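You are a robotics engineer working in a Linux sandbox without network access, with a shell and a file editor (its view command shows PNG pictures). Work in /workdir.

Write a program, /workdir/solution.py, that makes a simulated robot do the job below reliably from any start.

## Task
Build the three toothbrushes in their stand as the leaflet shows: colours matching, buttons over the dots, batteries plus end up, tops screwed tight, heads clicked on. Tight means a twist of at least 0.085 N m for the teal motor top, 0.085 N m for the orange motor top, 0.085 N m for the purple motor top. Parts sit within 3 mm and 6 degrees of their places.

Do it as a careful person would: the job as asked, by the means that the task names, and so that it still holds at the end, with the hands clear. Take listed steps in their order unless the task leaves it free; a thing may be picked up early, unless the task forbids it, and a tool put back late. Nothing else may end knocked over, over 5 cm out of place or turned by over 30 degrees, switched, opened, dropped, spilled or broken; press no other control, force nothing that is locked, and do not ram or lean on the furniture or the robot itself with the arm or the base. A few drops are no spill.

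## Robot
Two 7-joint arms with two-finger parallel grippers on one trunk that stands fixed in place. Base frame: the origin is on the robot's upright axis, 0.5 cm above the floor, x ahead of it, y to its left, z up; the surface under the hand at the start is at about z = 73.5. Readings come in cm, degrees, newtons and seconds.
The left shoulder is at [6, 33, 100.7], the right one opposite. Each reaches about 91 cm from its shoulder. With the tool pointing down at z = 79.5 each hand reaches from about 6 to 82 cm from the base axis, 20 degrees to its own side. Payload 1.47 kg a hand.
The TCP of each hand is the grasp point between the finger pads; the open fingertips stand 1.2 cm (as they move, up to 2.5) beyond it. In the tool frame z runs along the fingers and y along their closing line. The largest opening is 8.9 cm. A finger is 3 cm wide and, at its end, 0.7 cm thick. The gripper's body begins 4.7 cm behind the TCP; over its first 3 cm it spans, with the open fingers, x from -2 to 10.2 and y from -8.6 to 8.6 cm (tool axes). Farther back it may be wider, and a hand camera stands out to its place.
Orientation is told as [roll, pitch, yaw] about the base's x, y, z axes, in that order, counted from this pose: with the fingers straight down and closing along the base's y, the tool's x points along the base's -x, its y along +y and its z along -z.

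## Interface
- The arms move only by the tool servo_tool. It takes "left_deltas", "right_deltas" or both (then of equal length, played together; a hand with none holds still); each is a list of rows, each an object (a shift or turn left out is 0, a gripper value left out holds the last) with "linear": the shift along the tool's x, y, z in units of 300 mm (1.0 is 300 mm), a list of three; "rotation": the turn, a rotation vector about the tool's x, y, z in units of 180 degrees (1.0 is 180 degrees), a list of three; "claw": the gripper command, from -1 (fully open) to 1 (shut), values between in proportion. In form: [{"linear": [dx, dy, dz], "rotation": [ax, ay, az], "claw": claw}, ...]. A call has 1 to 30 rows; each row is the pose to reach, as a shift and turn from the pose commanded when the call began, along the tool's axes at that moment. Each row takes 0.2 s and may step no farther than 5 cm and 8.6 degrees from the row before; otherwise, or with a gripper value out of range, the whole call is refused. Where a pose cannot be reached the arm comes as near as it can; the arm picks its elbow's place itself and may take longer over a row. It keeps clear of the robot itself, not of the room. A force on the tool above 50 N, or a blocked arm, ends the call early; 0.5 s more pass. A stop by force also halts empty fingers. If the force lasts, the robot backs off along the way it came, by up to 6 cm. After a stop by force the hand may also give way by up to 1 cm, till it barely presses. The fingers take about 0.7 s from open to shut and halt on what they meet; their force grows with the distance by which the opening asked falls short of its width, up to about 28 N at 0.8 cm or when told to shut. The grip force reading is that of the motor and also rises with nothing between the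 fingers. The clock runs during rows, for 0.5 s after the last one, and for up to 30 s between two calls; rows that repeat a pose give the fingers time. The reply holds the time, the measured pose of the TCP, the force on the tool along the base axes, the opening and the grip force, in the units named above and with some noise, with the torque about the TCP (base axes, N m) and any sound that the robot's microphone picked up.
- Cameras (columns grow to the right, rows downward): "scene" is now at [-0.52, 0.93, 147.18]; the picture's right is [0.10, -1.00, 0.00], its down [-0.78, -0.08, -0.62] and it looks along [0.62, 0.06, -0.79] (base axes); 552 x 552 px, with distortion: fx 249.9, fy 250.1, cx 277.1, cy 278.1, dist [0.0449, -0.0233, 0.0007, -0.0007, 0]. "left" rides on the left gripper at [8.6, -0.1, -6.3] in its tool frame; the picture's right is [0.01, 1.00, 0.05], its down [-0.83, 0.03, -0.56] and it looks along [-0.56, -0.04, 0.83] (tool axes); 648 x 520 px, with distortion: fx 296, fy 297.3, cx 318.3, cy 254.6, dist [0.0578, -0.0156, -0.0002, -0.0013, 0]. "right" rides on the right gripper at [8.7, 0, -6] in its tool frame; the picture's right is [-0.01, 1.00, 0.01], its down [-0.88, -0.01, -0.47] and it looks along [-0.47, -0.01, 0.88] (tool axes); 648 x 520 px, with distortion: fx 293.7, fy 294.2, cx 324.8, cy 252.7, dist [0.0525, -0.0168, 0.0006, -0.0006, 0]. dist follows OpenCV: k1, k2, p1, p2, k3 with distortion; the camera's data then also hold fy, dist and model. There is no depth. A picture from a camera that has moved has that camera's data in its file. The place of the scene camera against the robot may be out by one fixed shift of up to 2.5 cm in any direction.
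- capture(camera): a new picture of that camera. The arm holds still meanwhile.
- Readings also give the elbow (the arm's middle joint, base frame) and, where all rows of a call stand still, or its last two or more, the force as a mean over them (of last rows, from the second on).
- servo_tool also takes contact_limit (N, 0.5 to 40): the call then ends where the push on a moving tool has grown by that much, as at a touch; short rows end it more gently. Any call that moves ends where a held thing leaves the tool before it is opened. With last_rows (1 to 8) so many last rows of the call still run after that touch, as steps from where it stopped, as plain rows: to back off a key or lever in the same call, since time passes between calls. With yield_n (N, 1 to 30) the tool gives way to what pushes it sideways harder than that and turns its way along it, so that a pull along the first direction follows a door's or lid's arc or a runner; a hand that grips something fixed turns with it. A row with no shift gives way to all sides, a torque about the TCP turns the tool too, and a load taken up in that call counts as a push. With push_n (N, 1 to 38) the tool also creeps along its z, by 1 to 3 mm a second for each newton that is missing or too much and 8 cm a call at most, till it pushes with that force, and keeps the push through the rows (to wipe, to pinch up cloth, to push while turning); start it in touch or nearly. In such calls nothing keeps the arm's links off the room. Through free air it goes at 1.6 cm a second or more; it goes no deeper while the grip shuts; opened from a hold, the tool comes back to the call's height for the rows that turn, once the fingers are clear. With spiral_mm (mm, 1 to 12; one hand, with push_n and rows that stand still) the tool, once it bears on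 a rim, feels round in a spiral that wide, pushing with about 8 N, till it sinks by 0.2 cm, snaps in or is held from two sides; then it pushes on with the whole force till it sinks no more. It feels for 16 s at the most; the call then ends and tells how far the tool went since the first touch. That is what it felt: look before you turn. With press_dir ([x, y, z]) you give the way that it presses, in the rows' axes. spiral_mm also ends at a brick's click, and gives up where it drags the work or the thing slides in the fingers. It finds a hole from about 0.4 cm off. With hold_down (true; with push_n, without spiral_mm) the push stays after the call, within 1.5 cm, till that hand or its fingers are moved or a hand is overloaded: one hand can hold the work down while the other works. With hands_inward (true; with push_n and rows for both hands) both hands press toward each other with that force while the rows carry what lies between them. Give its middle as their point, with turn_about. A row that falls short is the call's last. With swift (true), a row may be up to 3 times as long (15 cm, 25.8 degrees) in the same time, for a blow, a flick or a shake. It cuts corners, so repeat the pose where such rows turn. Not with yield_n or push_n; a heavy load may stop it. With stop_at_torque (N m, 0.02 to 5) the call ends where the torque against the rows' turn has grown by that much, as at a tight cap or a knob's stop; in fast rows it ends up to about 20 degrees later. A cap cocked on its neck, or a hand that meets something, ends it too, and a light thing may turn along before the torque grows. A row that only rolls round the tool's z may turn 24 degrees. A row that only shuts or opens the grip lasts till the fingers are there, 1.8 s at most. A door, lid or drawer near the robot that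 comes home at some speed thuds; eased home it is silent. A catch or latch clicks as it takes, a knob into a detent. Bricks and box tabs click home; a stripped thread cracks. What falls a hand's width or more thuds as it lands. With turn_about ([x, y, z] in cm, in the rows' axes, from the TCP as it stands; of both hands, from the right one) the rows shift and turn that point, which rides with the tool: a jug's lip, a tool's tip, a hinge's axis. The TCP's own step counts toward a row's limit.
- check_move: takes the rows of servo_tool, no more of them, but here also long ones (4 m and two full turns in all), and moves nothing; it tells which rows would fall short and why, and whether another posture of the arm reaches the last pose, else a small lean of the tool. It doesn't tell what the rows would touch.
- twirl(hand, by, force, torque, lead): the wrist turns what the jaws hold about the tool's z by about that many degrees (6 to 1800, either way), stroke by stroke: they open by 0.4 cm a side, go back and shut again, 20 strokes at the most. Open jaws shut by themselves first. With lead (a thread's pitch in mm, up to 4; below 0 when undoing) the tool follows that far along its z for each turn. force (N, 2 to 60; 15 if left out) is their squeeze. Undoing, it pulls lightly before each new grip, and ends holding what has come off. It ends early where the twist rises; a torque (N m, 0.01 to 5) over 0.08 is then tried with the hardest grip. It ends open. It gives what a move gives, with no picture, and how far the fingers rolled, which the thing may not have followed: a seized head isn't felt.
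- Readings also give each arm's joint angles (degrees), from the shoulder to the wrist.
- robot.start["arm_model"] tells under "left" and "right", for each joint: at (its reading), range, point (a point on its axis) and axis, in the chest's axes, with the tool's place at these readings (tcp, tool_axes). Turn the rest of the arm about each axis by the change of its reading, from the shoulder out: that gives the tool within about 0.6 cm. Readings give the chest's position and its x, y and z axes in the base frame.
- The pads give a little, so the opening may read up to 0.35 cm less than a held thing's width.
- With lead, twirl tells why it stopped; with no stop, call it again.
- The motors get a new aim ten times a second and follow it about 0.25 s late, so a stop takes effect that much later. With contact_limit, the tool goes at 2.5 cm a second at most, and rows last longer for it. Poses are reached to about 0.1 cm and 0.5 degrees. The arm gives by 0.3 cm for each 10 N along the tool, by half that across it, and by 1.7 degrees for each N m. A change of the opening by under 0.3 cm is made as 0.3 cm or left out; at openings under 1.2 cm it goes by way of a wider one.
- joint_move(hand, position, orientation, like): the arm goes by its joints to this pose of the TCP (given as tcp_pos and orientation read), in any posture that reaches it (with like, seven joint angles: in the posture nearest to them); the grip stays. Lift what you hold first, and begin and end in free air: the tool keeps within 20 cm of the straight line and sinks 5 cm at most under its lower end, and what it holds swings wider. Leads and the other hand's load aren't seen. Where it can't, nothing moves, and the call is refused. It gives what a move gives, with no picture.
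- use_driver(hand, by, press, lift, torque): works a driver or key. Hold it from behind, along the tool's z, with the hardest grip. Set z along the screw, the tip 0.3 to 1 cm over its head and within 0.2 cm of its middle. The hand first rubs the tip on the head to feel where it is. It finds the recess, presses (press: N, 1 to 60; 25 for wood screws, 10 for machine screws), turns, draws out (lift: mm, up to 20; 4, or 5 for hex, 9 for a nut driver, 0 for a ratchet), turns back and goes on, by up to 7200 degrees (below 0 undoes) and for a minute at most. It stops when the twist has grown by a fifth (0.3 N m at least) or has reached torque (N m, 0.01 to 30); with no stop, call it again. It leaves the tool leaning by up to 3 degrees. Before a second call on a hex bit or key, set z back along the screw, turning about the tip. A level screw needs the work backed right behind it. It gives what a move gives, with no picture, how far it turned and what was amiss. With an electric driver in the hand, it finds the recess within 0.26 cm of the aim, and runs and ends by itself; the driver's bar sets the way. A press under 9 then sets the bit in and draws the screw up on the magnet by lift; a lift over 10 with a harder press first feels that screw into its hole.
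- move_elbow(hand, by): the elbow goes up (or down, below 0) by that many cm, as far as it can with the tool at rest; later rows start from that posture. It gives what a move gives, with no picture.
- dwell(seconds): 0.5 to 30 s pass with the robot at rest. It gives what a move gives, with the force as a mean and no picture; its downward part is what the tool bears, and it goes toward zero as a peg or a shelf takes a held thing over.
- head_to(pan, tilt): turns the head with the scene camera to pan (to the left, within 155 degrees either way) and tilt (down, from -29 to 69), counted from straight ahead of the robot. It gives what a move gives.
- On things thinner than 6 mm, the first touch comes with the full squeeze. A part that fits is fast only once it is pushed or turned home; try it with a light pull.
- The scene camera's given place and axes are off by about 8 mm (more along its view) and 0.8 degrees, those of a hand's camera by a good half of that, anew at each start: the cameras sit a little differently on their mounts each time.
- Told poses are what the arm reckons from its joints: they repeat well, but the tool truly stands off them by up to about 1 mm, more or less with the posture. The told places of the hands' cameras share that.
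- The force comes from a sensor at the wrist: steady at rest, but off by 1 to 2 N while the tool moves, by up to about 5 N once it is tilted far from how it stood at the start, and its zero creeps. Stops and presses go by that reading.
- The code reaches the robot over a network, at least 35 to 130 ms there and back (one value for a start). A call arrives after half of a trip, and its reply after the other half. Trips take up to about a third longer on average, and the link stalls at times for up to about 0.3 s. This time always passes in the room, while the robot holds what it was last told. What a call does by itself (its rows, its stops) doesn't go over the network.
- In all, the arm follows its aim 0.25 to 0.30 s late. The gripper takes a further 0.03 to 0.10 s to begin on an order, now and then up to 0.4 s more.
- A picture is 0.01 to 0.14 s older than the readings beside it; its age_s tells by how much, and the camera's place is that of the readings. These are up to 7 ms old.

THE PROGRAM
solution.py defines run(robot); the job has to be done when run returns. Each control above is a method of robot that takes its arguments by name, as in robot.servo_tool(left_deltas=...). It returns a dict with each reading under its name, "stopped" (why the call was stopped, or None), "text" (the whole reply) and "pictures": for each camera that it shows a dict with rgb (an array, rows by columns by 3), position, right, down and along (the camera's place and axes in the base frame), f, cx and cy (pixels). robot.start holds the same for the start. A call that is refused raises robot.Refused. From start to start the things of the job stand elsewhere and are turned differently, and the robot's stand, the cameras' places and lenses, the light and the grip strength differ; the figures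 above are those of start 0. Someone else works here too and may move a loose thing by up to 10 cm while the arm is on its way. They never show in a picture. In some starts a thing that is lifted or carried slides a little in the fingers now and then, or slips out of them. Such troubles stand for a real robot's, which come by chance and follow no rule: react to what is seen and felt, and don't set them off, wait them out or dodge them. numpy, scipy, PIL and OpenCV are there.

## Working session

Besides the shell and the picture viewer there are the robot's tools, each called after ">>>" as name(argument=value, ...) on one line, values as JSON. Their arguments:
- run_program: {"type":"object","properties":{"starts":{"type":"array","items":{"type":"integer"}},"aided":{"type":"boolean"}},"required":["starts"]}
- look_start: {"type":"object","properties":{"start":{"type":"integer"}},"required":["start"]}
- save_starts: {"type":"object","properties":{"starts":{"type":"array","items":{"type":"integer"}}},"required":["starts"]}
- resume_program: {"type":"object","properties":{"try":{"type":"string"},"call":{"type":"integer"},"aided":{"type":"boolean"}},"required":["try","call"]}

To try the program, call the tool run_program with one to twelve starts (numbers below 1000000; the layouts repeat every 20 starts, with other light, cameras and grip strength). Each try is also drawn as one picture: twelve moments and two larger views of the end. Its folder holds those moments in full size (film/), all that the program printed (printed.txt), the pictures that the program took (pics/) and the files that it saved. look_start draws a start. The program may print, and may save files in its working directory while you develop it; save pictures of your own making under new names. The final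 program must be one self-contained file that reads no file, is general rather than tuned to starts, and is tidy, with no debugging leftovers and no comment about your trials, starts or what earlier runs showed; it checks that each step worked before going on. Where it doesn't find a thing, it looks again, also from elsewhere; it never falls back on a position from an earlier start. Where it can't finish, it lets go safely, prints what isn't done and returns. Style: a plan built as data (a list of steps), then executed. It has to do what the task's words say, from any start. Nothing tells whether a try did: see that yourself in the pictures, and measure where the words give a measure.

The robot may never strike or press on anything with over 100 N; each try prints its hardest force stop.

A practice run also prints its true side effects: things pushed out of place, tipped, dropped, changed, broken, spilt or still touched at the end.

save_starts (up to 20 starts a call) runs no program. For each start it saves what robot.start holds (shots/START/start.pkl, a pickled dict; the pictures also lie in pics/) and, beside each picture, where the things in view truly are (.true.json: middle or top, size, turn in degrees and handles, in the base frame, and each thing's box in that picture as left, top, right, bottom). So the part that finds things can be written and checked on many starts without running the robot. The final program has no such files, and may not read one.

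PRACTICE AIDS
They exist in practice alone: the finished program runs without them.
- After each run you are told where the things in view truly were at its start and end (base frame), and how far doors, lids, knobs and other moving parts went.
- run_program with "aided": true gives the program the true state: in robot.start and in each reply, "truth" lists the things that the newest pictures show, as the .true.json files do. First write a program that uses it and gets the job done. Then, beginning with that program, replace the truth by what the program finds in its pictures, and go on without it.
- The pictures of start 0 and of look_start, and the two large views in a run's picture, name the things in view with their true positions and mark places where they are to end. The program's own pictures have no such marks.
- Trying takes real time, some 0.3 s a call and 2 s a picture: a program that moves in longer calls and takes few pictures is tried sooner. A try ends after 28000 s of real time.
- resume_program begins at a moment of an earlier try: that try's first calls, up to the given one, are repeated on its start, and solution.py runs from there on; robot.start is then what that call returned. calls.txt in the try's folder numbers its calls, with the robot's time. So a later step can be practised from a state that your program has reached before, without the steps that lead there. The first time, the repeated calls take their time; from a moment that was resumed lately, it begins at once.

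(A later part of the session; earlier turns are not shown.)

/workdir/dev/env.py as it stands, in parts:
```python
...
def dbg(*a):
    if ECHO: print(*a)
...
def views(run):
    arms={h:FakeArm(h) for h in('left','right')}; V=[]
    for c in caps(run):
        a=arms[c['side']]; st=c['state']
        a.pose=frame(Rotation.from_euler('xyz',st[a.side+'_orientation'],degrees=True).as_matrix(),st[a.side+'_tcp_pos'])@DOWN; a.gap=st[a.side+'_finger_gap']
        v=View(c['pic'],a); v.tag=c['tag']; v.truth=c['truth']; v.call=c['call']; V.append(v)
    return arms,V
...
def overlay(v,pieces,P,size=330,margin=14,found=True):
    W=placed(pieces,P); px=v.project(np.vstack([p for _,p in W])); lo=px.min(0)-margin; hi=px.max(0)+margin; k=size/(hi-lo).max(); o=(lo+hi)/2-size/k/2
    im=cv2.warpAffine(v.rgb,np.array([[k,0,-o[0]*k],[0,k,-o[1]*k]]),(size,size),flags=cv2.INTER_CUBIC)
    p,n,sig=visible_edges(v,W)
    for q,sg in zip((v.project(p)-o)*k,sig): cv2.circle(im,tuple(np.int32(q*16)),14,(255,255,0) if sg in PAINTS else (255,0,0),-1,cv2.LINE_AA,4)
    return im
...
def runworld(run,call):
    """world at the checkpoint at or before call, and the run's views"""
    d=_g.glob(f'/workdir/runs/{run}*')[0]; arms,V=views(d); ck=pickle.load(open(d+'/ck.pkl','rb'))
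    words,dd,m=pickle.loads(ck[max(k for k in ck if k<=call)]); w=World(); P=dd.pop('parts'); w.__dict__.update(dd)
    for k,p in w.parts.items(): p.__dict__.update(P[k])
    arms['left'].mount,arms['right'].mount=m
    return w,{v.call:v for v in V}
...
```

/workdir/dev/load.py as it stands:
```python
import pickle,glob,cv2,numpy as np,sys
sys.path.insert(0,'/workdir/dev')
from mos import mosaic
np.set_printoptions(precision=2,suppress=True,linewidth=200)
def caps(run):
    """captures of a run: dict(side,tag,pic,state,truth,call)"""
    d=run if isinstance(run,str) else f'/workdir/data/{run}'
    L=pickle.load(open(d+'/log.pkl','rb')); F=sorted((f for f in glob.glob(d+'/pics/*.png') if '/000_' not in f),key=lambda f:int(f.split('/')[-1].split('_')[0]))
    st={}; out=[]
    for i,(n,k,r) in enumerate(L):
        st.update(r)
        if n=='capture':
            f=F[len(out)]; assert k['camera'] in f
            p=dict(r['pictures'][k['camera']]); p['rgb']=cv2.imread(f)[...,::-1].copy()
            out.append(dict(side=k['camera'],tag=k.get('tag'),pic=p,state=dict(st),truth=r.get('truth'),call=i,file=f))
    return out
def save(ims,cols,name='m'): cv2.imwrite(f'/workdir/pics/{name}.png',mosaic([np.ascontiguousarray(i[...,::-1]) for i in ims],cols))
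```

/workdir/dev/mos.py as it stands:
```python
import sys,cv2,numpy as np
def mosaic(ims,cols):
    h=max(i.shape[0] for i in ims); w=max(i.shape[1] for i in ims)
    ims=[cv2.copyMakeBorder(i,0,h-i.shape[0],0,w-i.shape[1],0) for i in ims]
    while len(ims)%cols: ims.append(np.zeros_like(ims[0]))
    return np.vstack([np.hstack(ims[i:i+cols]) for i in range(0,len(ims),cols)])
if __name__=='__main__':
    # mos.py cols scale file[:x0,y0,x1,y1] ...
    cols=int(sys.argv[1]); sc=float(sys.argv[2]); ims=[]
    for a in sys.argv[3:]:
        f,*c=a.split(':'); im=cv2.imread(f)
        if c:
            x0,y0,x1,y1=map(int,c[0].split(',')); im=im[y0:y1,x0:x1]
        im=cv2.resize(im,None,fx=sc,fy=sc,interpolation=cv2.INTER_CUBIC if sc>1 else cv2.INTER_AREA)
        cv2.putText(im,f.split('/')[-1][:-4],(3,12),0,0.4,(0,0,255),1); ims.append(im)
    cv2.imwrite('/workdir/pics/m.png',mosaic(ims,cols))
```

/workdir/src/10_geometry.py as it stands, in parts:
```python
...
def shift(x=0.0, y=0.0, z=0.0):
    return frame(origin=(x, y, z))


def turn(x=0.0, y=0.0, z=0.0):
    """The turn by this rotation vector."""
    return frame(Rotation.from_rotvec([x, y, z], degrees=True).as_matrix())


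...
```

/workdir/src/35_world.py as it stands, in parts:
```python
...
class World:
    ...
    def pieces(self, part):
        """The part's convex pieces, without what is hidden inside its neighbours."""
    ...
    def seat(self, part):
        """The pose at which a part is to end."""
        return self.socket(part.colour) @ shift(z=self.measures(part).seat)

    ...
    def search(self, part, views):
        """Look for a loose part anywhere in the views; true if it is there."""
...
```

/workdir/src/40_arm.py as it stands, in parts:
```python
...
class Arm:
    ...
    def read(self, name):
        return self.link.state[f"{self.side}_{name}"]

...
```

```bash
cd /workdir && cat src/35_world.py
```

```text
# --------------------------------------------------------------------- world

# The share of a thing's edges that has to show for it to count as found, as found on its
# brush (where its neighbours hide much of it), and as still being where it was.
FOUND, FOUND_MOUNTED, STILL_THERE = 0.55, 0.45, 0.3


@dataclass(eq=False)
class Part:
    kind: str
    colour: str  # of the toothbrush that it belongs to
    pose: np.ndarray = None
    facing_known: bool = False
    mounted: bool = False
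    clicked: bool = False

    def __str__(self):
        return f"{self.colour} brush's {self.kind}"

    @property
    def paint(self):
        return "green" if self.kind == "battery" else self.colour

    @property
    def has_front(self):
        return self.kind in ("handle", "head")

    @property
    def standing(self):
        return self.pose[2, 2] > 0.8


def filled(*spans):
    """Points that fill a box."""
    return grid(*[np.linspace(low, high, int(1.9 + (high - low) / 1.2)) for low, high in spans])


def prism(points):
    """Points on the upright prism round a convex piece."""
    low, high = points[:, 2].min(), points[:, 2].max()
    ring = points[(points @ lathe((0, 1))[::4].T).argmax(0)] * [1, 1, 0]
    return np.vstack([ring + [0, 0, z] for z in np.linspace(low, high, 2 + int(high - low))])


class World:
    """What is known of the things on the table."""

    def __init__(self):
        self.table = 73.5  # roughly, until it is measured
        self.scale = 1.0  # the set's size varies by some percent
        self.stand = None
        self.order = COLOURS  # of the dots along the stand's x
        self.leaflet = None  # the middle of its lower edge, with x away from its face
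        self.blocks = []
        self.extent = None  # the outline of the area in which the things lie
        self.parts = {(kind, colour): Part(kind, colour) for kind in SHAPES for colour in COLOURS}

    def measures(self, part):
        return Measures(*self.scale * np.array(astuple(MEASURES[part.kind])))

    def socket(self, colour):
        along = SOCKET_PITCH * (self.order.index(colour) - 1)
        return self.stand @ shift(*self.scale * np.array([along, 0, PLATE]))

    def dot(self, colour):
        return apply(self.socket(colour), [0, -DOT_OFFSET * self.scale, 0])

    def brush(self, colour):
        """The parts mounted so far, from the handle up."""
        return [part for part in self.parts.values() if part.colour == colour and part.mounted]

    def known(self, *but):
        return [part for part in self.parts.values() if part.pose is not None and part not in but]

    def middle(self, part):
        return apply(part.pose, [0, 0, self.measures(part).length / 2])

    def body(self, part):
        return apply(part.pose, self.scale * HULLS[part.kind])

    def pieces(self, part):
        """The part's convex pieces, without what is hidden inside its neighbours."""
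        low, high, own = 0, np.inf, self.measures(part)
        if part.mounted:
            low = own.sunk * (part.kind in ("handle", "battery"))
            seats = [self.measures(other).seat - own.seat for other in self.brush(part.colour)[2:]]
            high = min([seat for seat in seats if seat > 0], default=np.inf)
        pieces = [(part.paint if finish == "paint" else finish,
                   np.clip(self.scale * points, [-np.inf, -np.inf, low], [np.inf, np.inf, high]))
                  for finish, points in SHAPES[part.kind]]
        return [piece for piece in pieces if np.ptp(piece[1][:, 2]) > 0.1]

    def carrier(self, part):
        """The part in or on which this one is mounted."""
        kind = {"battery": "handle", "top": "handle", "head": "top"}.get(part.kind)
        return self.parts.get((kind, part.colour))

    def seat(self, part):
        """The pose at which a part is to end."""
        return self.socket(part.colour) @ shift(z=self.measures(part).seat)

    def collars(self):
        collar = self.scale * lathe((0, 1.8, 1.43), (COLLAR - PLATE, 1.8, 1.43))[::2]
        return [apply(self.socket(colour), collar) for colour in COLOURS]

    def obstacles(self, *but):
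        """Points on everything that the hands have to keep clear of."""
        clouds = [np.zeros((0, 3)), *self.blocks]
        if self.leaflet is not None:
            face = filled((0, 0), (-22, 22), (0, 30))
            clouds.append(apply(self.leaflet @ shift(-0.5) @ turn(y=25), face))
        if self.stand is not None:
            plate = filled((-11.5, 11.5), (-4.4, 3.6), (0.5, PLATE))
            clouds += [apply(self.stand, self.scale * plate), *self.collars()]
        clouds += [apply(part.pose, prism(points))
                   for part in self.known(*but) for _, points in self.pieces(part)]
        return np.vstack(clouds)

    def free_spots(self, part):
        """Spots on the table among the things, with the room round each."""
        spots = grid(np.arange(26, 76, 2), np.arange(-44, 45, 2))
        spots = spots[[cv2.pointPolygonTest(self.extent, spot, False) > 0 for spot in spots]]
        rooms, _ = KDTree(self.obstacles(part)[:, :2]).query(spots)
        return spots[rooms > 3.5], rooms[rooms > 3.5]

    def on_leaflet(self, points):
        """Which points lie in the leaflet or behind it."""
        x, y, z = np.moveaxis(apply(inv(self.leaflet), points), -1, 0)
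        return (x > 0.45 * z - 0.5) & (abs(y) < 22 + 0.6 * x)

    def find_stand(self, views):
        """Look for three dots in a row, with the sockets to one side of them."""
        marks = round_marks(views, self.table + PLATE, 0.25)
        spots = {colour: np.reshape([spot for _, name, spot in marks if name == colour], (-1, 3))
                 for colour in COLOURS}
        rows = []
        for order in permutations(COLOURS):
            for first, last in product(spots[order[0]], spots[order[2]]):
                if abs(norm(last - first) / (2 * SOCKET_PITCH) - 1) < 0.13:
                    votes = [(norm(spots[colour] - spot, axis=1) < 0.8).sum()
                             for colour, spot in zip(order, (first, (first + last) / 2, last))]
                    rows.append((np.prod(votes), order, first, last))
        votes, order, first, last = max(rows, key=lambda row: row[0], default=[0] * 4)
        if not votes:
            return False
        pose = shift(*(first + last) / 2) @ turn(z=heading(last - first))
        plate, ahead, behind = (self.tint(apply(pose, grid((-4, 4), [y], [0])), views)
                                for y in (0, -4, 4))
        if norm(ahead - plate) < norm(behind - plate):
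            pose, order = pose @ turn(z=180), order[::-1]
        self.move_stand(pose @ shift(0, DOT_OFFSET * self.scale, -PLATE))
        self.order = order
        return True

    def move_stand(self, pose):
        for part in self.known():
            if part.mounted:
                part.pose = pose @ inv(self.stand) @ part.pose
        self.stand = pose

    def confirm_stand(self, views, *hiding):
        """Refine the stand's pose by its dots; false if they are in sight but not there."""
        dots = [(colour, self.scale * lathe((0, 0.73)) + apply(inv(self.stand), self.dot(colour)))
                for colour in COLOURS]
        hiding = [*hiding, *self.collars(), *map(self.body, self.known())]
        views = [view.without(hiding) for view in views]
        pose = fit(dots, self.stand, views, np.array([0.3, 0.3, 0, 0, 0, 1]))
        in_sight = sum(len(visible_edges(view, placed(dots, pose))[0]) for view in views)
        dbg('stand', in_sight, support(dots, pose, views), (inv(self.stand) @ pose)[:2, 3], rotvec(inv(self.stand) @ pose)[2], versus_stand(pose, self))  #D
        if support(dots, pose, views) < FOUND:
            return in_sight < 15
        self.move_stand(pose)
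        return True

    @staticmethod
    def tint(points, views):
        return np.median([sample(view.signals["white"], view.project(point[None]))
                          for view in views for point in points if view.shows(point)] or [0])

    def calibrate(self, views):
        """Fit the cameras' mounts and the stand's place and size to the dots in the views.

        Gives the views that agree with the result.
        """
        arms, stand = list(dict.fromkeys(view.arm for view in views)), self.stand
        marks = [(view, colour, view.project(spot))
                 for view, colour, spot in round_marks(views, self.table + PLATE, 0.05)
                 if norm(spot - self.dot(colour)) < 3]

        def misses(values):
            self.stand = stand @ shift(*values[:3]) @ turn(z=values[3])
            self.table, self.scale = self.stand[2, 3], 1 + values[4] / 20
            sags = {}  # each arm also stands a little off its readings
            for arm, (place, axes, sag) in zip(arms, values[5:].reshape(-1, 3, 3)):
                arm.mount, sags[arm] = shift(*place * [0.5, 0.5, 1.4]) @ turn(*axes / 2), sag / 10
            return np.hstack([view.project(self.dot(colour) + sags[view.arm]) - pixel
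                              for view, colour, pixel in marks] + [values[5:]])

        values = np.zeros(5 + 9 * len(arms))
        for loss in ("soft_l1", "cauchy"):
            values = least_squares(misses, values, loss=loss).x
        left = norm(misses(values)[:2 * len(marks)].reshape(-1, 2), axis=1)
        return {view for (view, _, _), miss in zip(marks, left) if miss < 1.5}

    def find_leaflet(self, views):
        def paper(view, pixels):
            whiteness = sample(view.signals["white"], pixels) - levels[view.arm]
            return whiteness + 0.2 * abs(edginess(view, pixels))

        levels = {arm: np.median([view.signals["white"] for view in views if view.arm is arm])
                  for arm in {view.arm for view in views}}
        self.leaflet = shift(z=self.table) @ find_sheet(table_map(views, self.table, paper), 42)

    def find_blocks(self, views):
        """Find the block under the heads, then the other, flat or on its side, by their tops."""
        cells = map_cells(self.table)
        free = ~self.on_leaflet(cells) & (abs(apply(inv(self.stand), cells)) > [13, 5, 1]).any(2)
        flat, raised = ((table_map(views, self.table + level, edginess), width, height)
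                        for level, width, height in ((1.4, 5, 2.6), (4.9, 1.8, CLUTTER_HEIGHT)))
        heads = [part for part in self.known() if part.kind == "head"]
        self.blocks = []
        self.dbg = []  #D
        for ways, parts, reach in (([flat], heads, 5), ([flat, raised], self.known(), 30)):
            near = np.any([norm(cells - part.pose[:3, 3], axis=2) < reach for part in parts], axis=0)
            near &= (cells[..., 0] > 30) & (abs(cells[..., 1]) < 52)
            matches = [(*find_rectangle(edges * free, 15, width, near), width, height)
                       for edges, width, height in ways]
            self.dbg += [m[0] for m in matches]  #D
            _, pose, width, height = max(matches, key=lambda match: match[0] + match[3] / 30)
            box = filled((-8, 8), (-width / 2 - 0.2, width / 2 + 0.2), (0.5, height))
            self.blocks.append(apply(shift(z=self.table) @ pose, box))
            free &= (abs(apply(inv(pose), cells)[..., :2]) > [9, 4]).any(2)

    def guesses(self, part, views):
        """Spots at which the views show the part's colour, each with the poses to try there."""
        def stain(view, pixels):
            signal = view.signals[part.paint]
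            return np.maximum(sample(signal, pixels) - max(np.median(signal[::8, ::8]) + 0.04, 0), 0)

        for rest in RESTS[part.kind]:
            rest = self.resting(rest)
            centre = apply(rest, [0, 0, self.measures(part).painted])
            cells, votes = map_cells(centre[2]), table_map(views, centre[2], stain)
            votes = cv2.GaussianBlur(votes, (0, 0), 2) - cv2.GaussianBlur(votes, (0, 0), 8)
            votes *= ~self.on_leaflet(cells) & ~self.taken(cells, part)
            yaws = [0] if abs(rest[2, 2]) > 0.9 and part.kind != "head" else range(0, 360, 30)
            for spot in cells[peaks(votes, 10 if len(yaws) == 1 else 5)]:
                yield spot, [turned_about(spot, yaw, shift(*spot - centre) @ rest) for yaw in yaws]

    def taken(self, points, part):
        """Which points lie at another part of the same paint."""
        return np.any([norm((points - self.middle(other))[..., :2], axis=-1) < 1.5
                       for other in self.known(part) if other.paint == part.paint], axis=0)

    def resting(self, rest):
        return frame(rest[:3, :3], rest[:3, 3] * self.scale + [0, 0, self.table])

    def search(self, part, views):
        """Look for a loose part anywhere in the views; true if it is there."""
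        pieces, results = self.pieces(part), [(FOUND, None)]
        for spot, poses in self.guesses(part, views):
            around = spot + grid((-1, 1), (-1, 1), [0])
            near = sorted((view for view in views if view.shows(around).all()),
                          key=lambda view: norm(view.place - spot))[:4]
            if near:
                for pose in sorted(poses, key=lambda pose: -support(pieces, pose, near, 7))[:2]:
                    pose = fit(pieces, pose, near, self.slack(part, 1), (12, 8, 5, 3, 2))
                    if not self.taken(apply(pose, [0, 0, self.measures(part).length / 2]), part):
                        results.append((support(pieces, pose, near), pose))
        self.dbg = sorted([r[0] for r in results[1:]])[::-1]  #D
        self.dbg2 = results[1:]  #D
        part.pose = max(results, key=lambda result: result[0])[1]
        part.facing_known = False
        return part.pose is not None

    @staticmethod
    def slack(part, across):
        """How far a resting part may be off: heads stand on a block of uncertain height."""
        return np.array([across, across, 0.15 if part.kind == "head" else 0.04, 0, 0, 20])

    def find_things(self, views):
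        self.find_leaflet(views)
        for part in self.parts.values():
            if part.pose is None:
                self.search(part, views)
        self.find_blocks(views)
        points = self.obstacles()
        self.extent = cv2.convexHull(np.float32(points[points[:, 2] < self.table + 2, :2]))

    def clear_views(self, part, views, *hiding):
        """The views without the things that stand between the camera and a part."""
        def nearer(view):
            far = norm((self.middle(part) - view.place)[:2]) - 1
            return [self.body(other) for other in self.known(part)
                    if norm((self.middle(other) - view.place)[:2]) < far]

        return [view.without([*hiding, *nearer(view)]) for view in views]

    def still_there(self, part, view, *hiding):
        pieces, (view,) = self.pieces(part), self.clear_views(part, [view], *hiding)
        hidden = len(visible_edges(view, placed(pieces, part.pose))[0]) < 25
        dbg('there', part, hidden, support(pieces, part.pose, [view], 4), versus(part, part.pose, self))  #D
        return hidden or support(pieces, part.pose, [view], 4) > STILL_THERE

    def confirm(self, part, views, slack):
        """Refine a part's pose; false if the views do not show it thereabouts."""
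        pieces, views = self.pieces(part), self.clear_views(part, views)
        pose = fit(pieces, part.pose, views, slack)
        dbg('confirm', part, len(views), support(pieces, pose, views), 'moved', (pose - part.pose)[:3, 3], rotvec(pose @ inv(part.pose)), versus(part, pose, self))  #D
        if support(pieces, pose, views) < (FOUND_MOUNTED if part.mounted else FOUND):
            return False
        part.pose = pose
        return True

    def find_front(self, part, views):
        """Turn a standing part's pose till its button or bristles are where the views show them."""
        def shows_front(pose):
            return part.kind == "head" or any(self.shows_button(part, pose, view) for view in views)

        pieces, views = self.pieces(part), self.clear_views(part, views)
        pose = max(spun(part.pose, 15),
                   key=lambda pose: support(pieces, pose, views, 4) + shows_front(pose))
        part.pose = fit(pieces, pose, views, self.slack(part, 0.3), (6, 4, 2, 2))
        part.facing_known = shows_front(part.pose)
        dbg('front', part, part.facing_known, versus(part, part.pose, self))  #D

    def shows_button(self, handle, pose, view):
        spots = apply(pose, self.scale * grid([0], [-1.25], (5.15, 4.2, 6.1)))
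        button, *paint = sample(view.signals[handle.colour], view.project(spots))
        in_sight = view.shows(spots).all() and apply(inv(pose), view.place)[1] < -3
        return in_sight and button < min(paint) - 0.08
```

```bash
cd /workdir && cat src/30_vision.py src/33_maps.py; cat dev/env.py
```

```text
# -------------------------------------------------------------------- vision

class View:
    """A picture by a hand's camera, freed of the lens's distortion."""

    def __init__(self, picture, arm):
        self.arm, self.tool, self.gap = arm, arm.pose, arm.gap
        axes = [picture[name] for name in ("right", "down", "along")]
        self.told = frame(np.transpose(axes), picture["position"])
        self.focal = np.array([picture["f"], picture.get("fy", picture["f"])])
        self.centre = np.array([picture["cx"], picture["cy"]])
        lens = np.vstack([np.c_[np.diag(self.focal), self.centre], [0, 0, 1]])
        dist = np.array(picture.get("dist", [0] * 5), float)
        self.rgb = cv2.undistort(np.maximum(np.uint8(picture["rgb"]), 1), lens, dist)

    @property
    def camera(self):
        return self.told @ self.arm.mount

    @property
    def place(self):
        return self.camera[:3, 3]

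    def project(self, points):
        camera = self.camera
        local = (points - camera[:3, 3]) @ camera[:3, :3]
        slopes = local[..., :2] / np.maximum(local[..., 2:], 0.5)
        return slopes * self.focal + self.centre

    def rays(self, pixels):
        slopes = (np.atleast_2d(pixels) - self.centre) / self.focal
        return np.c_[slopes, np.ones(len(slopes))] @ self.camera[:3, :3].T

    def on_level(self, pixels, height):
        """The points at this height that the pixels show."""
        rays = self.rays(pixels)
        return self.place + rays * (height - self.place[2]) / np.minimum(rays[:, 2:], -0.01)

    def on_pieces(self, pixels, pieces):
        """The points on a thing that the pixels show, for those pixels that do show it."""
        rays, depths = self.rays(pixels), np.full(len(pixels), np.inf)
        for _, corners in pieces:
            faces = np.unique(ConvexHull(corners).equations.round(4), axis=0)
            slopes = rays @ faces[:, :3].T
            crossings = (0.1 - faces @ [*self.place, 1]) / slopes
            entry = np.where(slopes < 0, crossings, 0).max(1)
            hit = entry < np.where(slopes > 0, crossings, np.inf).min(1)
            depths[hit] = np.minimum(depths, entry)[hit]
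        return self.place + (rays * depths[:, None])[depths < np.inf]

    @cached_property
    def signals(self):
        """For each finish a map that is high where the picture shows it."""
        red, green, blue = cv2.split(cv2.GaussianBlur(np.float32(self.rgb), (0, 0), 0.7))
        value = np.maximum(np.maximum(red, green), blue)
        light = np.minimum(value + 40, 200)
        return {"teal": (np.minimum(green, blue) - red) / light,
                "orange": (red - np.maximum(green, blue)) / light,
                "purple": (blue - green - np.maximum(green - red, 0)) / light,
                "green": (green - red - 2 * np.maximum(blue - red, 0)) / light,
                "white": (blue - (red + green) / 2) / light + value / 1000,
                "black": -value / 400}

    @cached_property
    def open_area(self):
        """A mask of the pixels that show the room, not the gripper."""
        boxes = [apply(self.tool, grid(*zip(*box))) for box in hand_boxes(self.gap)[:-3]]
        return cv2.erode(self.uncovered(boxes) & self.rgb.any(2), np.ones((7, 7)), borderValue=0)

    @cached_property
    def edges(self):
        """The edginess of the picture, with its real and imaginary parts as two channels."""
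        edges = edginess(self, np.indices(self.rgb.shape[1::-1]).T)
        return np.float32(np.dstack([edges.real, edges.imag]))

    def uncovered(self, bodies):
        mask = np.ones(self.rgb.shape[:2], np.uint8)
        for points in bodies:
            cv2.fillConvexPoly(mask, cv2.convexHull(np.int32(self.project(points))), 0)
        return mask

    def without(self, bodies):
        """This view, less what some convex bodies hide."""
        view = copy(self)
        view.signals = self.signals
        view.open_area = self.open_area & cv2.erode(self.uncovered(bodies), np.ones((5, 5)))
        return view

    def shows(self, points):
        return sample(self.open_area, self.project(np.atleast_2d(points))) > 0

    def blobs(self, colour, level):
        """The outlines of the patches that have more of a colour than this level."""
        mask = np.uint8(self.signals[colour] > level)
        outlines, _ = cv2.findContours(mask, cv2.RETR_LIST, cv2.CHAIN_APPROX_NONE)
        return [line[:, 0] for line in outlines if cv2.contourArea(line, oriented=True) < -12]


def sample(image, pixels):
    pixels = np.float32(pixels)
    if not pixels.size:
        return np.zeros(pixels.shape[:-1])
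    values = cv2.remap(image, pixels.reshape(len(pixels), -1, 2), None, cv2.INTER_LINEAR)
    return values.reshape(pixels.shape[:-1] + image.shape[2:])


def patch(points):
    """The middle and the area of a level outline."""
    moments = cv2.moments(np.float32(points[:, :2]))
    area = moments["m00"] + 1e-9
    return np.array([moments["m10"] / area, moments["m01"] / area, points[0, 2]]), area


def visible_edges(view, pieces):
    """Points along the edges that a thing shows, with normals and the signal that falls there."""
    pieces = sorted(pieces, key=lambda piece: norm(piece[1].mean(0) - view.place))
    sides, points, normals, owners = [], [], [], []
    for index, (_, corners) in enumerate(pieces):
        pixels = view.project(corners)
        ring = cv2.convexHull(np.float32(pixels), returnPoints=False)[:, 0]
        ring = np.append(ring, ring[0])
        steps = np.diff(pixels[ring], axis=0)
        lengths = norm(steps, axis=1) + 1e-9
        outward = steps[:, ::-1] * [1, -1] / lengths[:, None]
        sides.append((outward, (outward * pixels[ring[:-1]]).sum(1)))
        run = np.append(0, np.cumsum(lengths))
        marks = np.arange(0, run[-1], max(2.5, run[-1] / 200))
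        points.append(np.transpose([np.interp(marks, run, axis) for axis in corners[ring].T]))
        normals.append(outward[np.searchsorted(run, marks, "right") - 1])
        owners += [index] * len(marks)
    points, normals = np.vstack(points), np.vstack(normals)
    finishes = np.array([finish for finish, _ in pieces] + ["room"])

    def finish_at(pixels):
        covers = [(pixels @ outward.T < offsets).all(1) for outward, offsets in sides]
        return finishes[np.argmax(covers + [np.ones(len(pixels))], axis=0)]

    pixels = view.project(points)
    own = finishes[owners]
    inner, outer = (finish_at(pixels + side * normals) for side in (-1.5, 1.5))
    on_paint = np.isin(outer, PAINTS)
    signal = np.where(on_paint, outer, own)
    keep = (inner == own) & (outer != own) & view.shows(points)
    return points[keep], (normals * np.where(on_paint, -1, 1)[:, None])[keep], signal[keep]


def find_edges(view, pieces, reach):
    """Match a thing's edges to the picture's, up to so many pixels away.

    Gives the points, their normals, how far the picture's edges lie off, and how clear they are.
    """
    points, normals, signal = visible_edges(view, pieces)
    steps = np.arange(-reach - 1.25, reach + 1.3, 0.25)
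    lines = view.project(points)[:, None] + normals[:, None] * steps[:, None]
    profiles = np.zeros(lines.shape[:2])
    for name in set(signal):
        profiles[signal == name] = sample(view.signals[name], lines[signal == name])
    falls, steps = profiles[:, :-10] - profiles[:, 10:], steps[5:-5]
    best = (falls * (1 - 0.3 * (steps / max(reach, 6)) ** 2)).argmax(1)
    clarity = np.clip(falls[np.arange(len(best)), best] / 0.07 - 0.25, 0, 1)
    return points, normals, steps[best], clarity * (abs(steps[best]) < reach), signal


def placed(pieces, pose):
    return [(finish, apply(pose, points)) for finish, points in pieces]


def support(pieces, pose, views, reach=2):
    """The share of a thing's edges that the views bear out, were it at this pose."""
    found = [find_edges(view, placed(pieces, pose), reach) for view in views]
    clarity, signal = (np.concatenate([edges[k] for edges in found]) for k in (3, 4))
    weights = np.where(signal == "white", 0.4, 1)
    return clarity @ weights / (weights.sum() + 4)


def fit(pieces, pose, views, slack, reaches=(12, 7, 4, 2, 2), pivot=None):
    """Move a thing till its edges lie on those in the views.

    The slack tells how far it may be off along and about each of the pivot's axes.
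    """
    def moved(change):
        change = change * slack
        return pivot @ shift(*change[:3]) @ turn(*change[3:]) @ inv(pivot) @ pose

    pivot = shift(*pose[:3, 3]) if pivot is None else pivot
    change = np.zeros(7)  # the last entry is how far paint seems to bleed over its edges
    for reach in reaches:
        now = moved(change[:6])
        nudges = [moved(change[:6] + 0.01 * unit) @ inv(now) for unit in np.eye(6)]
        rows = []
        for view in views:
            points, normals, offsets, clarity, signal = find_edges(view, placed(pieces, now), reach)
            moves = [view.project(apply(nudge, points)) - view.project(points) for nudge in nudges]
            slopes = 100 * (moves * normals).sum(2)
            weights = clarity * np.where(np.isin(signal, PAINTS), 1, 0.3)
            rows.append(np.transpose([*slopes, 0.3 * np.isin(signal, PAINTS), offsets, weights]))
        rows = np.vstack(rows)
        slopes, wanted = rows[:, :7], rows[:, 7] + rows[:, :6] @ change[:6]
        for spread in np.array([1, 0.6, 0.4, 0.3]) * reach:
            weighted = slopes.T * rows[:, 8] / (1 + ((wanted - slopes @ change) / spread) ** 2) / 3
            change = np.linalg.solve(weighted @ slopes + np.eye(7), weighted @ wanted)
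    return moved(change[:6])


def slippage(pieces, before, after):
    """The move that a held thing has made between two views; all is in the tool's frame."""
    pixels = np.argwhere(before.open_area & (norm(before.edges, axis=2) > 0.25))[:, ::-1]
    points = before.on_pieces(pixels, placed(pieces, before.tool))
    points = points[::1 + len(points) // 500]
    edges, points = sample(before.edges, before.project(points)), apply(inv(before.tool), points)

    def likeness(move, shifts):
        pixels = after.project(apply(after.tool, apply(move, points) + shifts[:, None]))
        return (sample(after.edges, pixels) * edges).sum((1, 2)) / (1 + (edges ** 2).sum())

    shifts, best = 0.06 * grid(range(-16, 17), [0], range(-22, 23)), (-np.inf, None)
    for angle in range(-16, 17):
        swivel = shift(z=TIP - 1) @ turn(y=angle) @ shift(z=1 - TIP)
        scores = likeness(swivel, shifts) - norm(shifts, axis=1) / 10 - abs(angle) / 150
        if scores.max() > best[0]:
            best = (scores.max(), shift(*shifts[scores.argmax()]) @ swivel)
    pixels = [after.project(apply(after.tool @ move, points)) for move in (np.eye(4), best[1])]
    slippage.dbg = [likeness(np.eye(4), np.zeros((1, 3)))[0], best[0], norm(pixels[1] - pixels[0], axis=1).mean()]  #D
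    return best[1] if norm(pixels[1] - pixels[0], axis=1).sum() > 3 * len(points) else np.eye(4)


def round_marks(views, height, unround):
    """The dot-like patches in the views, taken to lie at this height: (view, colour, middle)."""
    marks = []
    for view, colour, level in product(views, COLOURS, (0.12, 0.2, 0.28)):
        for outline in view.blobs(colour, level):
            rim = view.on_level(outline, height)
            middle, _ = patch(rim)
            radii = norm(rim - middle, axis=1)
            if 0.45 < radii.mean() < 1 and radii.std() < unround * radii.mean():
                marks.append((view, colour, middle))
    return marks


# ------------------------------------------------------------ maps of the table

CELL = 0.3
MAP_X, MAP_Y = np.arange(12, 110, CELL), np.arange(-72, 72, CELL)


def map_cells(height):
    return grid(MAP_X, MAP_Y, [height]).reshape(len(MAP_X), len(MAP_Y), 3)


def table_map(views, height, measure):
    """The mean over the views of what they show on a level plane."""
    cells, total, count = map_cells(height), 0, 0.3
    for view in views:
        pixels = view.project(cells)
        shown = sample(view.open_area, pixels)
        total, count = total + shown * measure(view, pixels), count + shown
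    return total / count


def edginess(view, pixels):
    """Edges as complex numbers: up to 1 in size, turned by twice the heading across them."""
    shade = np.log(cv2.GaussianBlur(np.float32(sample(view.rgb, pixels)), (0, 0), 0.6) + 20)
    along_x, along_y = np.gradient(shade, axis=(0, 1))
    edges = ((along_x + 1j * along_y) ** 2).sum(2)
    return edges / (abs(edges) + 0.02)


def peaks(image, count):
    """The cells of a map's highest local maxima."""
    tops = np.argwhere((image > 0) & (image == cv2.dilate(image, np.ones((7, 7)))))
    return tuple(tops[np.argsort(-image[tuple(tops.T)])[:count]].T)


def best_match(pattern, reach, yaws, where=True):
    """Where and how turned a pattern fits best: (score, pose).

    The pattern gives pairs of a map and a kernel, all of which should respond.
    """
    steps = np.arange(-int(reach / CELL), int(reach / CELL) + 1) * CELL
    best = (-np.inf, None)
    for yaw in yaws:
        x, y, _ = apply(turn(z=-yaw), grid(steps, steps, [0])).T.reshape(3, len(steps), -1)
        responses = [cv2.filter2D(np.float32(image), -1, kernel)
                     for image, kernel in pattern(x, y, yaw)]
        scores = where * (np.min(responses, axis=0) + np.sum(responses, axis=0) / 2)
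        row, column = np.unravel_index(scores.argmax(), scores.shape)
        if scores[row, column] > best[0]:
            best = (scores[row, column], shift(MAP_X[row], MAP_Y[column]) @ turn(z=yaw))
    return best


def find_rectangle(edges, length, width, where):
    """The best place in a map of edges for a rectangle of about this size."""
    def sides(x, y, yaw):
        across_x = (edges * np.exp(-2j * np.radians(yaw))).real
        for side in (-0.5, 0.5):
            end = (abs(x - side * length) < 0.75) & (abs(y) < width / 2)
            flank = (abs(y - side * width) < 0.45) & (abs(x) < length / 2)
            yield np.maximum(across_x, 0), end / end.sum()
            yield -across_x, flank / flank.sum()

    return best_match(sides, length / 2 + 2, range(0, 180, 4), where)


def find_sheet(image, width):
    """The best place in a map for the near edge of a bright sheet of this width."""
    def borders(x, y, _):
        behind, across = abs(x - 3) < 3, abs(y) < width / 2
        sheet = behind & across
        for table in ((abs(x + 2) < 2) & across, behind & (abs(abs(y) - width / 2 - 3) < 3)):
            yield image, sheet / sheet.sum() - table / table.sum()

    return best_match(borders, width / 2 + 9, range(-40, 41, 2))[1]
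from load import *
import glob as _g
for _f in sorted(_g.glob('/workdir/src/[0-8]*.py')): exec(compile(open(_f).read(),_f,'exec'))
def dbg(*a):
    if ECHO: print(*a)
ECHO=[]
def versus(*a): return ""
versus_stand=versus
class FakeArm:
    def __init__(s,side): s.side=side; s.mount=np.eye(4); s.zoom=1.; s.table=None
def views(run):
    arms={h:FakeArm(h) for h in('left','right')}; V=[]
    for c in caps(run):
        a=arms[c['side']]; st=c['state']
        a.pose=frame(Rotation.from_euler('xyz',st[a.side+'_orientation'],degrees=True).as_matrix(),st[a.side+'_tcp_pos'])@DOWN; a.gap=st[a.side+'_finger_gap']
        v=View(c['pic'],a); v.tag=c['tag']; v.truth=c['truth']; v.call=c['call']; V.append(v)
    return arms,V
def things(V):
    T={}
    for v in V:
        for t in v.truth or []: T[t['name'],tuple(t['centre']) if t['name']=='toothbrush battery' else 0]=t
    return list(T.values())
def thing(V,name): return [t for t in things(V) if t['name']==name][-1]
def tpose(t): return shift(*t['centre'][:2],t['foot_top_z'][0])@turn(z=t['yaw'])
import warnings; warnings.filterwarnings('ignore')
def calibrated(s):
    arms,V=views(s); st=[]
    for side,a in arms.items():
        C=[v for v in V if v.arm is a and not(s==7 and v.tag=='survey')]; t=thing(C,'toothbrush stand'); sc=t['size'][0]/23
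        D0={c:np.array([i*7.5,-2.4,1.6]) for c,i in zip(COLOURS,(-1,0,1))}
        O=[(v,D0[c],v.project(m)) for v,c,m in round_marks(C,t['foot_top_z'][0]+1.6,.05) if norm(m-apply(tpose(t),sc*D0[c]))<2.2]
        def f(x):
            a.mount=shift(*x[:3])@turn(*x[3:6]); P=tpose(t)@shift(*x[6:9])@turn(z=x[9])
            return np.r_[np.concatenate([v.project(apply(P,(sc+x[10]/100)*d))-uv for v,d,uv in O]),x[:6]/[.5,.5,1.4,.5,.5,.5]]
        r=least_squares(f,np.zeros(11),loss='cauchy',f_scale=1); f(r.x); a.cal=r.x; a.rms=np.median(abs(r.fun)); a.table=t['foot_top_z'][0]+r.x[8]; st.append(sc+r.x[10]/100)
    return arms,V,np.mean(st+[sc,sc])
def shape(kind,colour,sc,S=None): return [(colour if f=='paint' else f,sc*p) for f,p in (S or SHAPES)[kind]]
def truepart(t,sc,table):
    kind=t['name'].split()[-1]; colour=t['name'].split()[0] if kind!='battery' else 'green'
    if kind=='top': P=shift(*t['centre'])@turn(z=t['yaw'])@turn(y=t['tilt'])@shift(z=-2.7*sc)
    else: P=shift(*t['centre'][:2],table+(1.2*sc if kind=='head' else 0))@turn(z=t['yaw'])@shift(y=.2*(kind=='head'))
    return kind,colour,P
def overlay(v,pieces,P,size=330,margin=14,found=True):
    W=placed(pieces,P); px=v.project(np.vstack([p for _,p in W])); lo=px.min(0)-margin; hi=px.max(0)+margin; k=size/(hi-lo).max(); o=(lo+hi)/2-size/k/2
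    im=cv2.warpAffine(v.rgb,np.array([[k,0,-o[0]*k],[0,k,-o[1]*k]]),(size,size),flags=cv2.INTER_CUBIC)
    p,n,sig=visible_edges(v,W)
    for q,sg in zip((v.project(p)-o)*k,sig): cv2.circle(im,tuple(np.int32(q*16)),14,(255,255,0) if sg in PAINTS else (255,0,0),-1,cv2.LINE_AA,4)
    return im
def closesets(V):
    G={}
    for v in V:
        if isinstance(v.tag,tuple): G.setdefault((v.tag[0],tuple(v.tag[1])),[]).append(v)
    return [([t for t in things(V) if t['name']==n and tuple(t['centre'])==c][0],vs) for (n,c),vs in G.items()]
def world(s):
    arms,V=views(s); d,m=pickle.load(open(f'/tmp/w{s}.pkl','rb')); w=World(); w.found=d.pop('parts'); w.__dict__.update(d)
    for h in arms: arms[h].mount=m[h]
    return w,arms,V
def runworld(run,call):
    """world at the checkpoint at or before call, and the run's views"""
    d=_g.glob(f'/workdir/runs/{run}*')[0]; arms,V=views(d); ck=pickle.load(open(d+'/ck.pkl','rb'))
    words,dd,m=pickle.loads(ck[max(k for k in ck if k<=call)]); w=World(); P=dd.pop('parts'); w.__dict__.update(dd)
    for k,p in w.parts.items(): p.__dict__.update(P[k])
    arms['left'].mount,arms['right'].mount=m
    return w,{v.call:v for v in V}
def calls(run,a,b):
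    L=pickle.load(open(_g.glob(f'/workdir/runs/{run}*')[0]+'/log.pkl','rb'))
    for i in range(a,b+1):
        n,k,r=L[i]; h='left' if 'left' in str(k) else 'right' if 'right' in str(k) else h
        rows=k.get(h+'_deltas'); print(i,n,(len(rows),np.array(rows[-1].get('linear',[0]))*30,np.array(rows[-1].get('rotation',[0]))*180) if rows else '',{x:y for x,y in k.items() if x in('contact_limit','push_n','spiral_mm')},[r.get(h+'_'+x) for x in('tcp_pos','orientation','wrist_force')],r.get('t'),(r.get('stopped') or r.get('refused') or '')[:200],r.get('heard') or '')
def assembler(run,call):
    d=_g.glob(f'/workdir/runs/{run}*')[0]; L=pickle.load(open(d+'/log.pkl','rb')); st={}
    for e in L[:call+1]: st.update(e[2])
    class R: Refused=Exception; start=st
    A=Assembler(R); ck=pickle.load(open(d+'/ck.pkl','rb')); w=A.world
    words,dd,m=pickle.loads(ck[max(k for k in ck if k<=call)]); P=dd.pop('parts'); w.__dict__.update(dd)
    for k,p in w.parts.items(): p.__dict__.update(P[k])
    for a,x in zip(A.arms,m): a.mount=x
    return A,w,L
```

```bash
cd /workdir && ls runs | tail -15; ./dg 023_start0 740 870 170
```

```text
022_start14
022_start19
022_start7
023_start0
023_start1
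023_start11
023_start14
023_start19
023_start2
023_start3
023_start4
023_start5
023_start6
023_start8
023_start9
[745 1276s] confirm orange head 2 0.97 moved [-0.    0.01 -0.03] [-0.06  0.24  1.04] ERR[-0.11  0.1  -0.06] yaw 0.4 tilt 0.2/0
[745 1276s] front orange head True ERR[-0.11  0.1  -0.06] yaw 0.3 tilt 0.2/0
[745 1276s] inspect orange head [-0.01 -0.   -0.03] [-0.25 -0.02  1.01]
[745 1276s] == click the orange head home cpu 142
[745 1276s] == set the teal head on cpu 142
[752 1294s] confirm teal head 2 0.94 moved [ 0.02  0.07 -0.05] [ 0.    0.   -0.65] ERR[-0.04  0.14  0.03] yaw -0.2 tilt 0.0/0
[752 1294s] front teal head True ERR[-0.04  0.14  0.03] yaw -0.3 tilt 0.0/0
[752 1294s] route teal head [(0.9, 'right', 15, True, array([57.86, 16.04]))]
[758 1302s] there teal head False 0.93 ERR[-0.04  0.14  0.03] yaw -0.3 tilt 0.0/0
[760 1306s] gap teal head 1.07 1.17 28.00 [0.3, -0.1, -0.3]
[762 1307s] gripped ERR[-0.03  0.06 -0.06] yaw -0.3 tilt 0.2/0
[768 1316s] hold teal head [0.82 0.82 0.  ] [0. 0. 0.] 0.00 before ERR[-0.07  0.03 -0.07] yaw -0.5 tilt 0.1/0 after ERR[-0.07  0.03 -0.07] yaw -0.5 tilt 0.1/0
[768 1316s] there teal top False 0.35 ERR[-0.14  0.14 -0.03] tilt 0.0/0
[770 1320s] lowered teal head [0.05 0.08 0.97] [0.3, -0.7, 2.7] ERR[-0.12  0.09 -0.05] yaw -0.5 tilt 0.1/0
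[771 1322s] press [-0.03 -0.01 -0.06] [ 0.13 -0.18  0.03] [0.1, -0.6, 4.9] False
[772 1323s] press [ 0.04  0.02 -0.13] [ 0.25 -0.37  0.05] [0.2, -0.7, 7.7] False
[773 1324s] press [ 0.01  0.03 -0.18] [ 0.22 -0.17  0.05] [0.3, -0.9, 9.7] False
[774 1326s] press [ 0.03 -0.02 -0.55] [ 0.21 -0.07  0.05] [-0.1, -0.9, 9.1] False
[775 1327s] press [ 0.    0.07 -0.55] [ 0.25 -0.37  0.05] [-0.1, -1.1, 12.3] False
[776 1329s] press [ 0.07  0.02 -0.57] [ 0.53 -0.33 -0.37] [-0.3, -0.9, 14.6] False
[777 1330s] press [ 0.05  0.01 -0.6 ] [-0.05 -0.31  0.17] [0.0, -0.6, 17.2] False
[778 1331s] press [ 0.04  0.1  -0.61] [ 0.06 -0.4   0.2 ] [-0.1, -1.1, 19.1] False
[779 1333s] press [ 0.03  0.01 -0.67] [ 0.11 -0.08  0.23] [0.2, -0.6, 22.2] False
[780 1334s] press [ 0.06  0.06 -0.7 ] [ 0.14 -0.28  0.23] [-0.3, -1.2, 25.1] False
[781 1336s] press [-0.01  0.05 -0.75] [ 0.27 -0.47  0.25] [-0.2, -1.1, 26.9] False
[782 1337s] press [-0.02 -0.04 -1.33] [ 0.08  0.11 -0.27] [0.9, 0.1, 23.4] True
[783 1341s] pressed teal head True [ 0.07  0.07 -0.32] [0.0, -0.8, -0.3] ERR[-0.18  0.01 -0.03] yaw -0.7 tilt 0.0/0 [(54.0, 84.2, 0), (-81.0, 78.7, 0), (-82.0, 75.3, 0)]
[793 1356s] confirm teal head 2 0.98 moved [-0.02  0.04  0.  ] [-0.09  0.18  0.25] ERR[-0.05  0.05 -0.02] yaw -0.4 tilt 0.2/0
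[793 1356s] front teal head True ERR[-0.05  0.05 -0.02] yaw -0.3 tilt 0.2/0
[793 1356s] inspect teal head [-0.04 -0.01  0.01] [-0.19 -0.07  0.4 ]
[793 1356s] == click the teal head home cpu 150
[793 1356s] == see that the button of the purple handle is still over its dot cpu 150
[799 1370s] confirm purple handle 2 0.89 moved [ 0.02 -0.02 -0.07] [-0.05  0.22 -3.47] ERR[-0.09  0.07 -0.15] yaw -2.4 tilt 0.2/0
[799 1370s] front purple handle True ERR[-0.1   0.07 -0.16] yaw -3.4 tilt 0.2/0
[799 1370s] inspect purple handle [ 0.02  0.01 -0.14] [-0.22 -0.02 -3.64]
[805 1378s] there purple head False 0.91 ERR[-0.16  0.04 -0.06] yaw -1.0 tilt 0.0/0
[807 1381s] gap purple head 1.07 1.17 27.40 [0.3, -0.3, -0.4]
[808 1382s] squared [(3.0, 84.2, 0), (-79.0, 78.7, 0), (-82.0, 75.3, 0)]
[817 1401s] confirm purple handle 2 0.84 moved [-0.02 -0.02  0.  ] [-0.03  0.21  4.35] ERR[-0.1   0.08 -0.16] yaw -1.9 tilt 0.2/0
[817 1401s] front purple handle True ERR[-0.13  0.08 -0.16] yaw 5.5 tilt 0.2/0
[817 1401s] inspect purple handle [ 0.01 -0.06 -0.14] [-0.22 -0.02  8.17]
[823 1409s] there purple head False 0.93 ERR[-0.12  0.03 -0.06] yaw -0.2 tilt 0.0/0
[825 1412s] gap purple head 1.07 1.17 28.10 [0.4, -0.4, -0.3]
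[826 1414s] squared [(-5.0, 84.2, 0), (-87.0, 78.7, 0), (-82.0, 75.3, 0)]
[835 1433s] confirm purple handle 2 0.86 moved [-0.02 -0.   -0.02] [ -0.04   0.2  -11.62] ERR[-0.13  0.08 -0.18] yaw 1.9 tilt 0.2/0
[835 1433s] front purple handle True ERR[-0.15  0.07 -0.18] yaw -6.3 tilt 0.2/0
[835 1433s] inspect purple handle [ 0.01 -0.04 -0.15] [ -0.21   0.02 -11.67]
[841 1441s] there purple head False 0.92 ERR[-0.17  0.05 -0.06] yaw -0.4 tilt 0.0/0
[843 1444s] gap purple head 1.07 1.17 27.40 [0.1, -0.7, -0.5]
[844 1447s] squared [(7.0, 84.2, 0), (-75.0, 78.7, 0), (-82.0, 75.3, 0)]
[853 1466s] confirm purple handle 2 0.83 moved [-0.02 -0.01  0.02] [-0.03  0.2  12.37] ERR[-0.13  0.09 -0.16] yaw -5.9 tilt 0.2/0
[853 1466s] front purple handle True ERR[-0.13  0.1  -0.16] yaw 4.8 tilt 0.2/0
[853 1466s] inspect purple handle [-0.   -0.02 -0.14] [-0.2  -0.04 11.48]
[859 1474s] there purple head False 0.93 ERR[-0.15  0.02 -0.06] yaw -0.7 tilt 0.0/0
[861 1477s] gap purple head 1.07 1.17 27.80 [0.3, -0.6, -0.4]
[862 1480s] squared [(-5.0, 84.2, 0), (-86.0, 78.7, 0), (-82.0, 75.3, 0)]
[864 1483s] SETBACK the button of the purple handle is not over its dot
```

```bash
cd /workdir && ./py - <<'E'
from env import *
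w,V=runworld('023_start0',800)
print([k for k in V if 790<k<870])
p=w.parts['handle','purple']
ims=[]
for ks,tr in (([k for k in V if 793<k<=799],0),([k for k in V if 809<k<=817],3),([k for k in V if 827<k<=835],-5),([k for k in V if 845<k<=853],7)):
    for k in ks:
        ims.append(overlay(V[k],w.pieces(p),w.seat(p)@shift(z=-.14)@turn(z=tr)))
save(ims,4)
E
```

```text
[793, 796, 799, 805, 814, 817, 823, 832, 835, 841, 850, 853, 859]
```

View /workdir/pics/m.png

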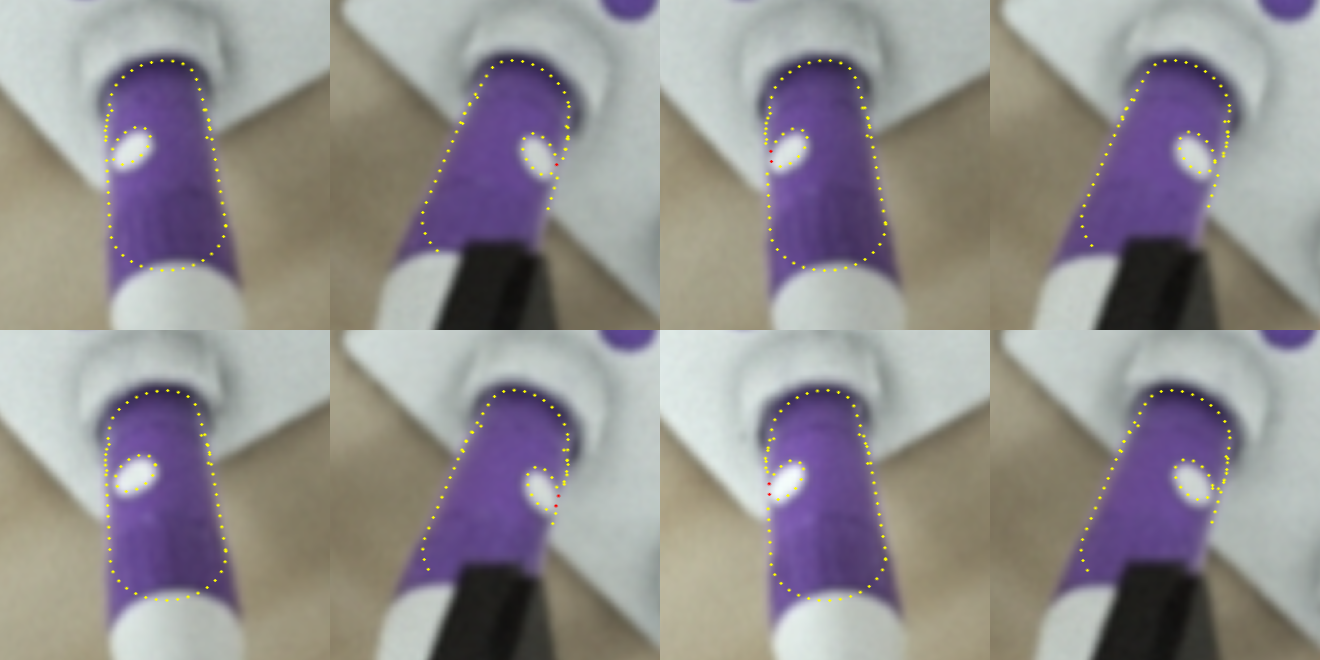

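```bash
cd /workdir && cat dev/load.py; cat > dev/mkinsp.py <<'E'
from env import *
import re,os,glob
# dataset of handle inspections: (run, call, world-dict, views)
out=[]
for d in sorted(glob.glob('/workdir/runs/02[23]_start*')):
    L=open(d+'/dbg.txt').read().splitlines()
    cs=[(int(re.match(r'\[(\d+)',l)[1]),l.split()[3]) for l in L if re.search(r'\] inspect \w+ handle',l)]
    arms,V=views(d); ck=pickle.load(open(d+'/ck.pkl','rb'))
    for c,col in cs:
        words,dd,m=pickle.loads(ck[min([k for k in ck if k>=c] or [max(ck)])])
        vs=[v for v in V if v.call<=c][-2:]
        arms['left'].mount,arms['right'].mount=m
        ty=[t for v in vs for t in v.truth or [] if t['name']==col+' toothbrush handle']
        if ty: out.append((os.path.basename(d),c,col,dd,[{k:x for k,x in v.__dict__.items() if k not in('arm','truth')}|{'mount':v.arm.mount,'side':v.arm.side} for v in vs],ty[-1]))
    print(d,len(cs),flush=True)
for o in out:
    for v in o[4]:
        if v['rgb'].ndim==3: v['rgb']=cv2.imencode('.png',v['rgb'])[1].ravel()
pickle.dump(out,open('/workdir/data/insp.pkl','wb'))
E
time ./py dev/mkinsp.py 2>&1 | tail -20 || true
```

```text
import pickle,glob,cv2,numpy as np,sys
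sys.path.insert(0,'/workdir/dev')
from mos import mosaic
np.set_printoptions(precision=2,suppress=True,linewidth=200)
def caps(run):
    """captures of a run: dict(side,tag,pic,state,truth,call)"""
    d=run if isinstance(run,str) else f'/workdir/data/{run}'
    L=pickle.load(open(d+'/log.pkl','rb')); F=sorted((f for f in glob.glob(d+'/pics/*.png') if '/000_' not in f),key=lambda f:int(f.split('/')[-1].split('_')[0]))
    st={}; out=[]
    for i,(n,k,r) in enumerate(L):
        st.update(r)
        if n=='capture':
            f=F[len(out)]; assert k['camera'] in f
            p=dict(r['pictures'][k['camera']]); p['rgb']=cv2.imread(f)[...,::-1].copy()
            out.append(dict(side=k['camera'],tag=k.get('tag'),pic=p,state=dict(st),truth=r.get('truth'),call=i,file=f))
    return out
def save(ims,cols,name='m'): cv2.imwrite(f'/workdir/pics/{name}.png',mosaic([np.ascontiguousarray(i[...,::-1]) for i in ims],cols))
python3.13: can't open file '/workdir/dev/dev/mkinsp.py': [Errno 2] No such file or directory
real	0m0.022s
user	0m0.013s
sys	0m0.010s
```

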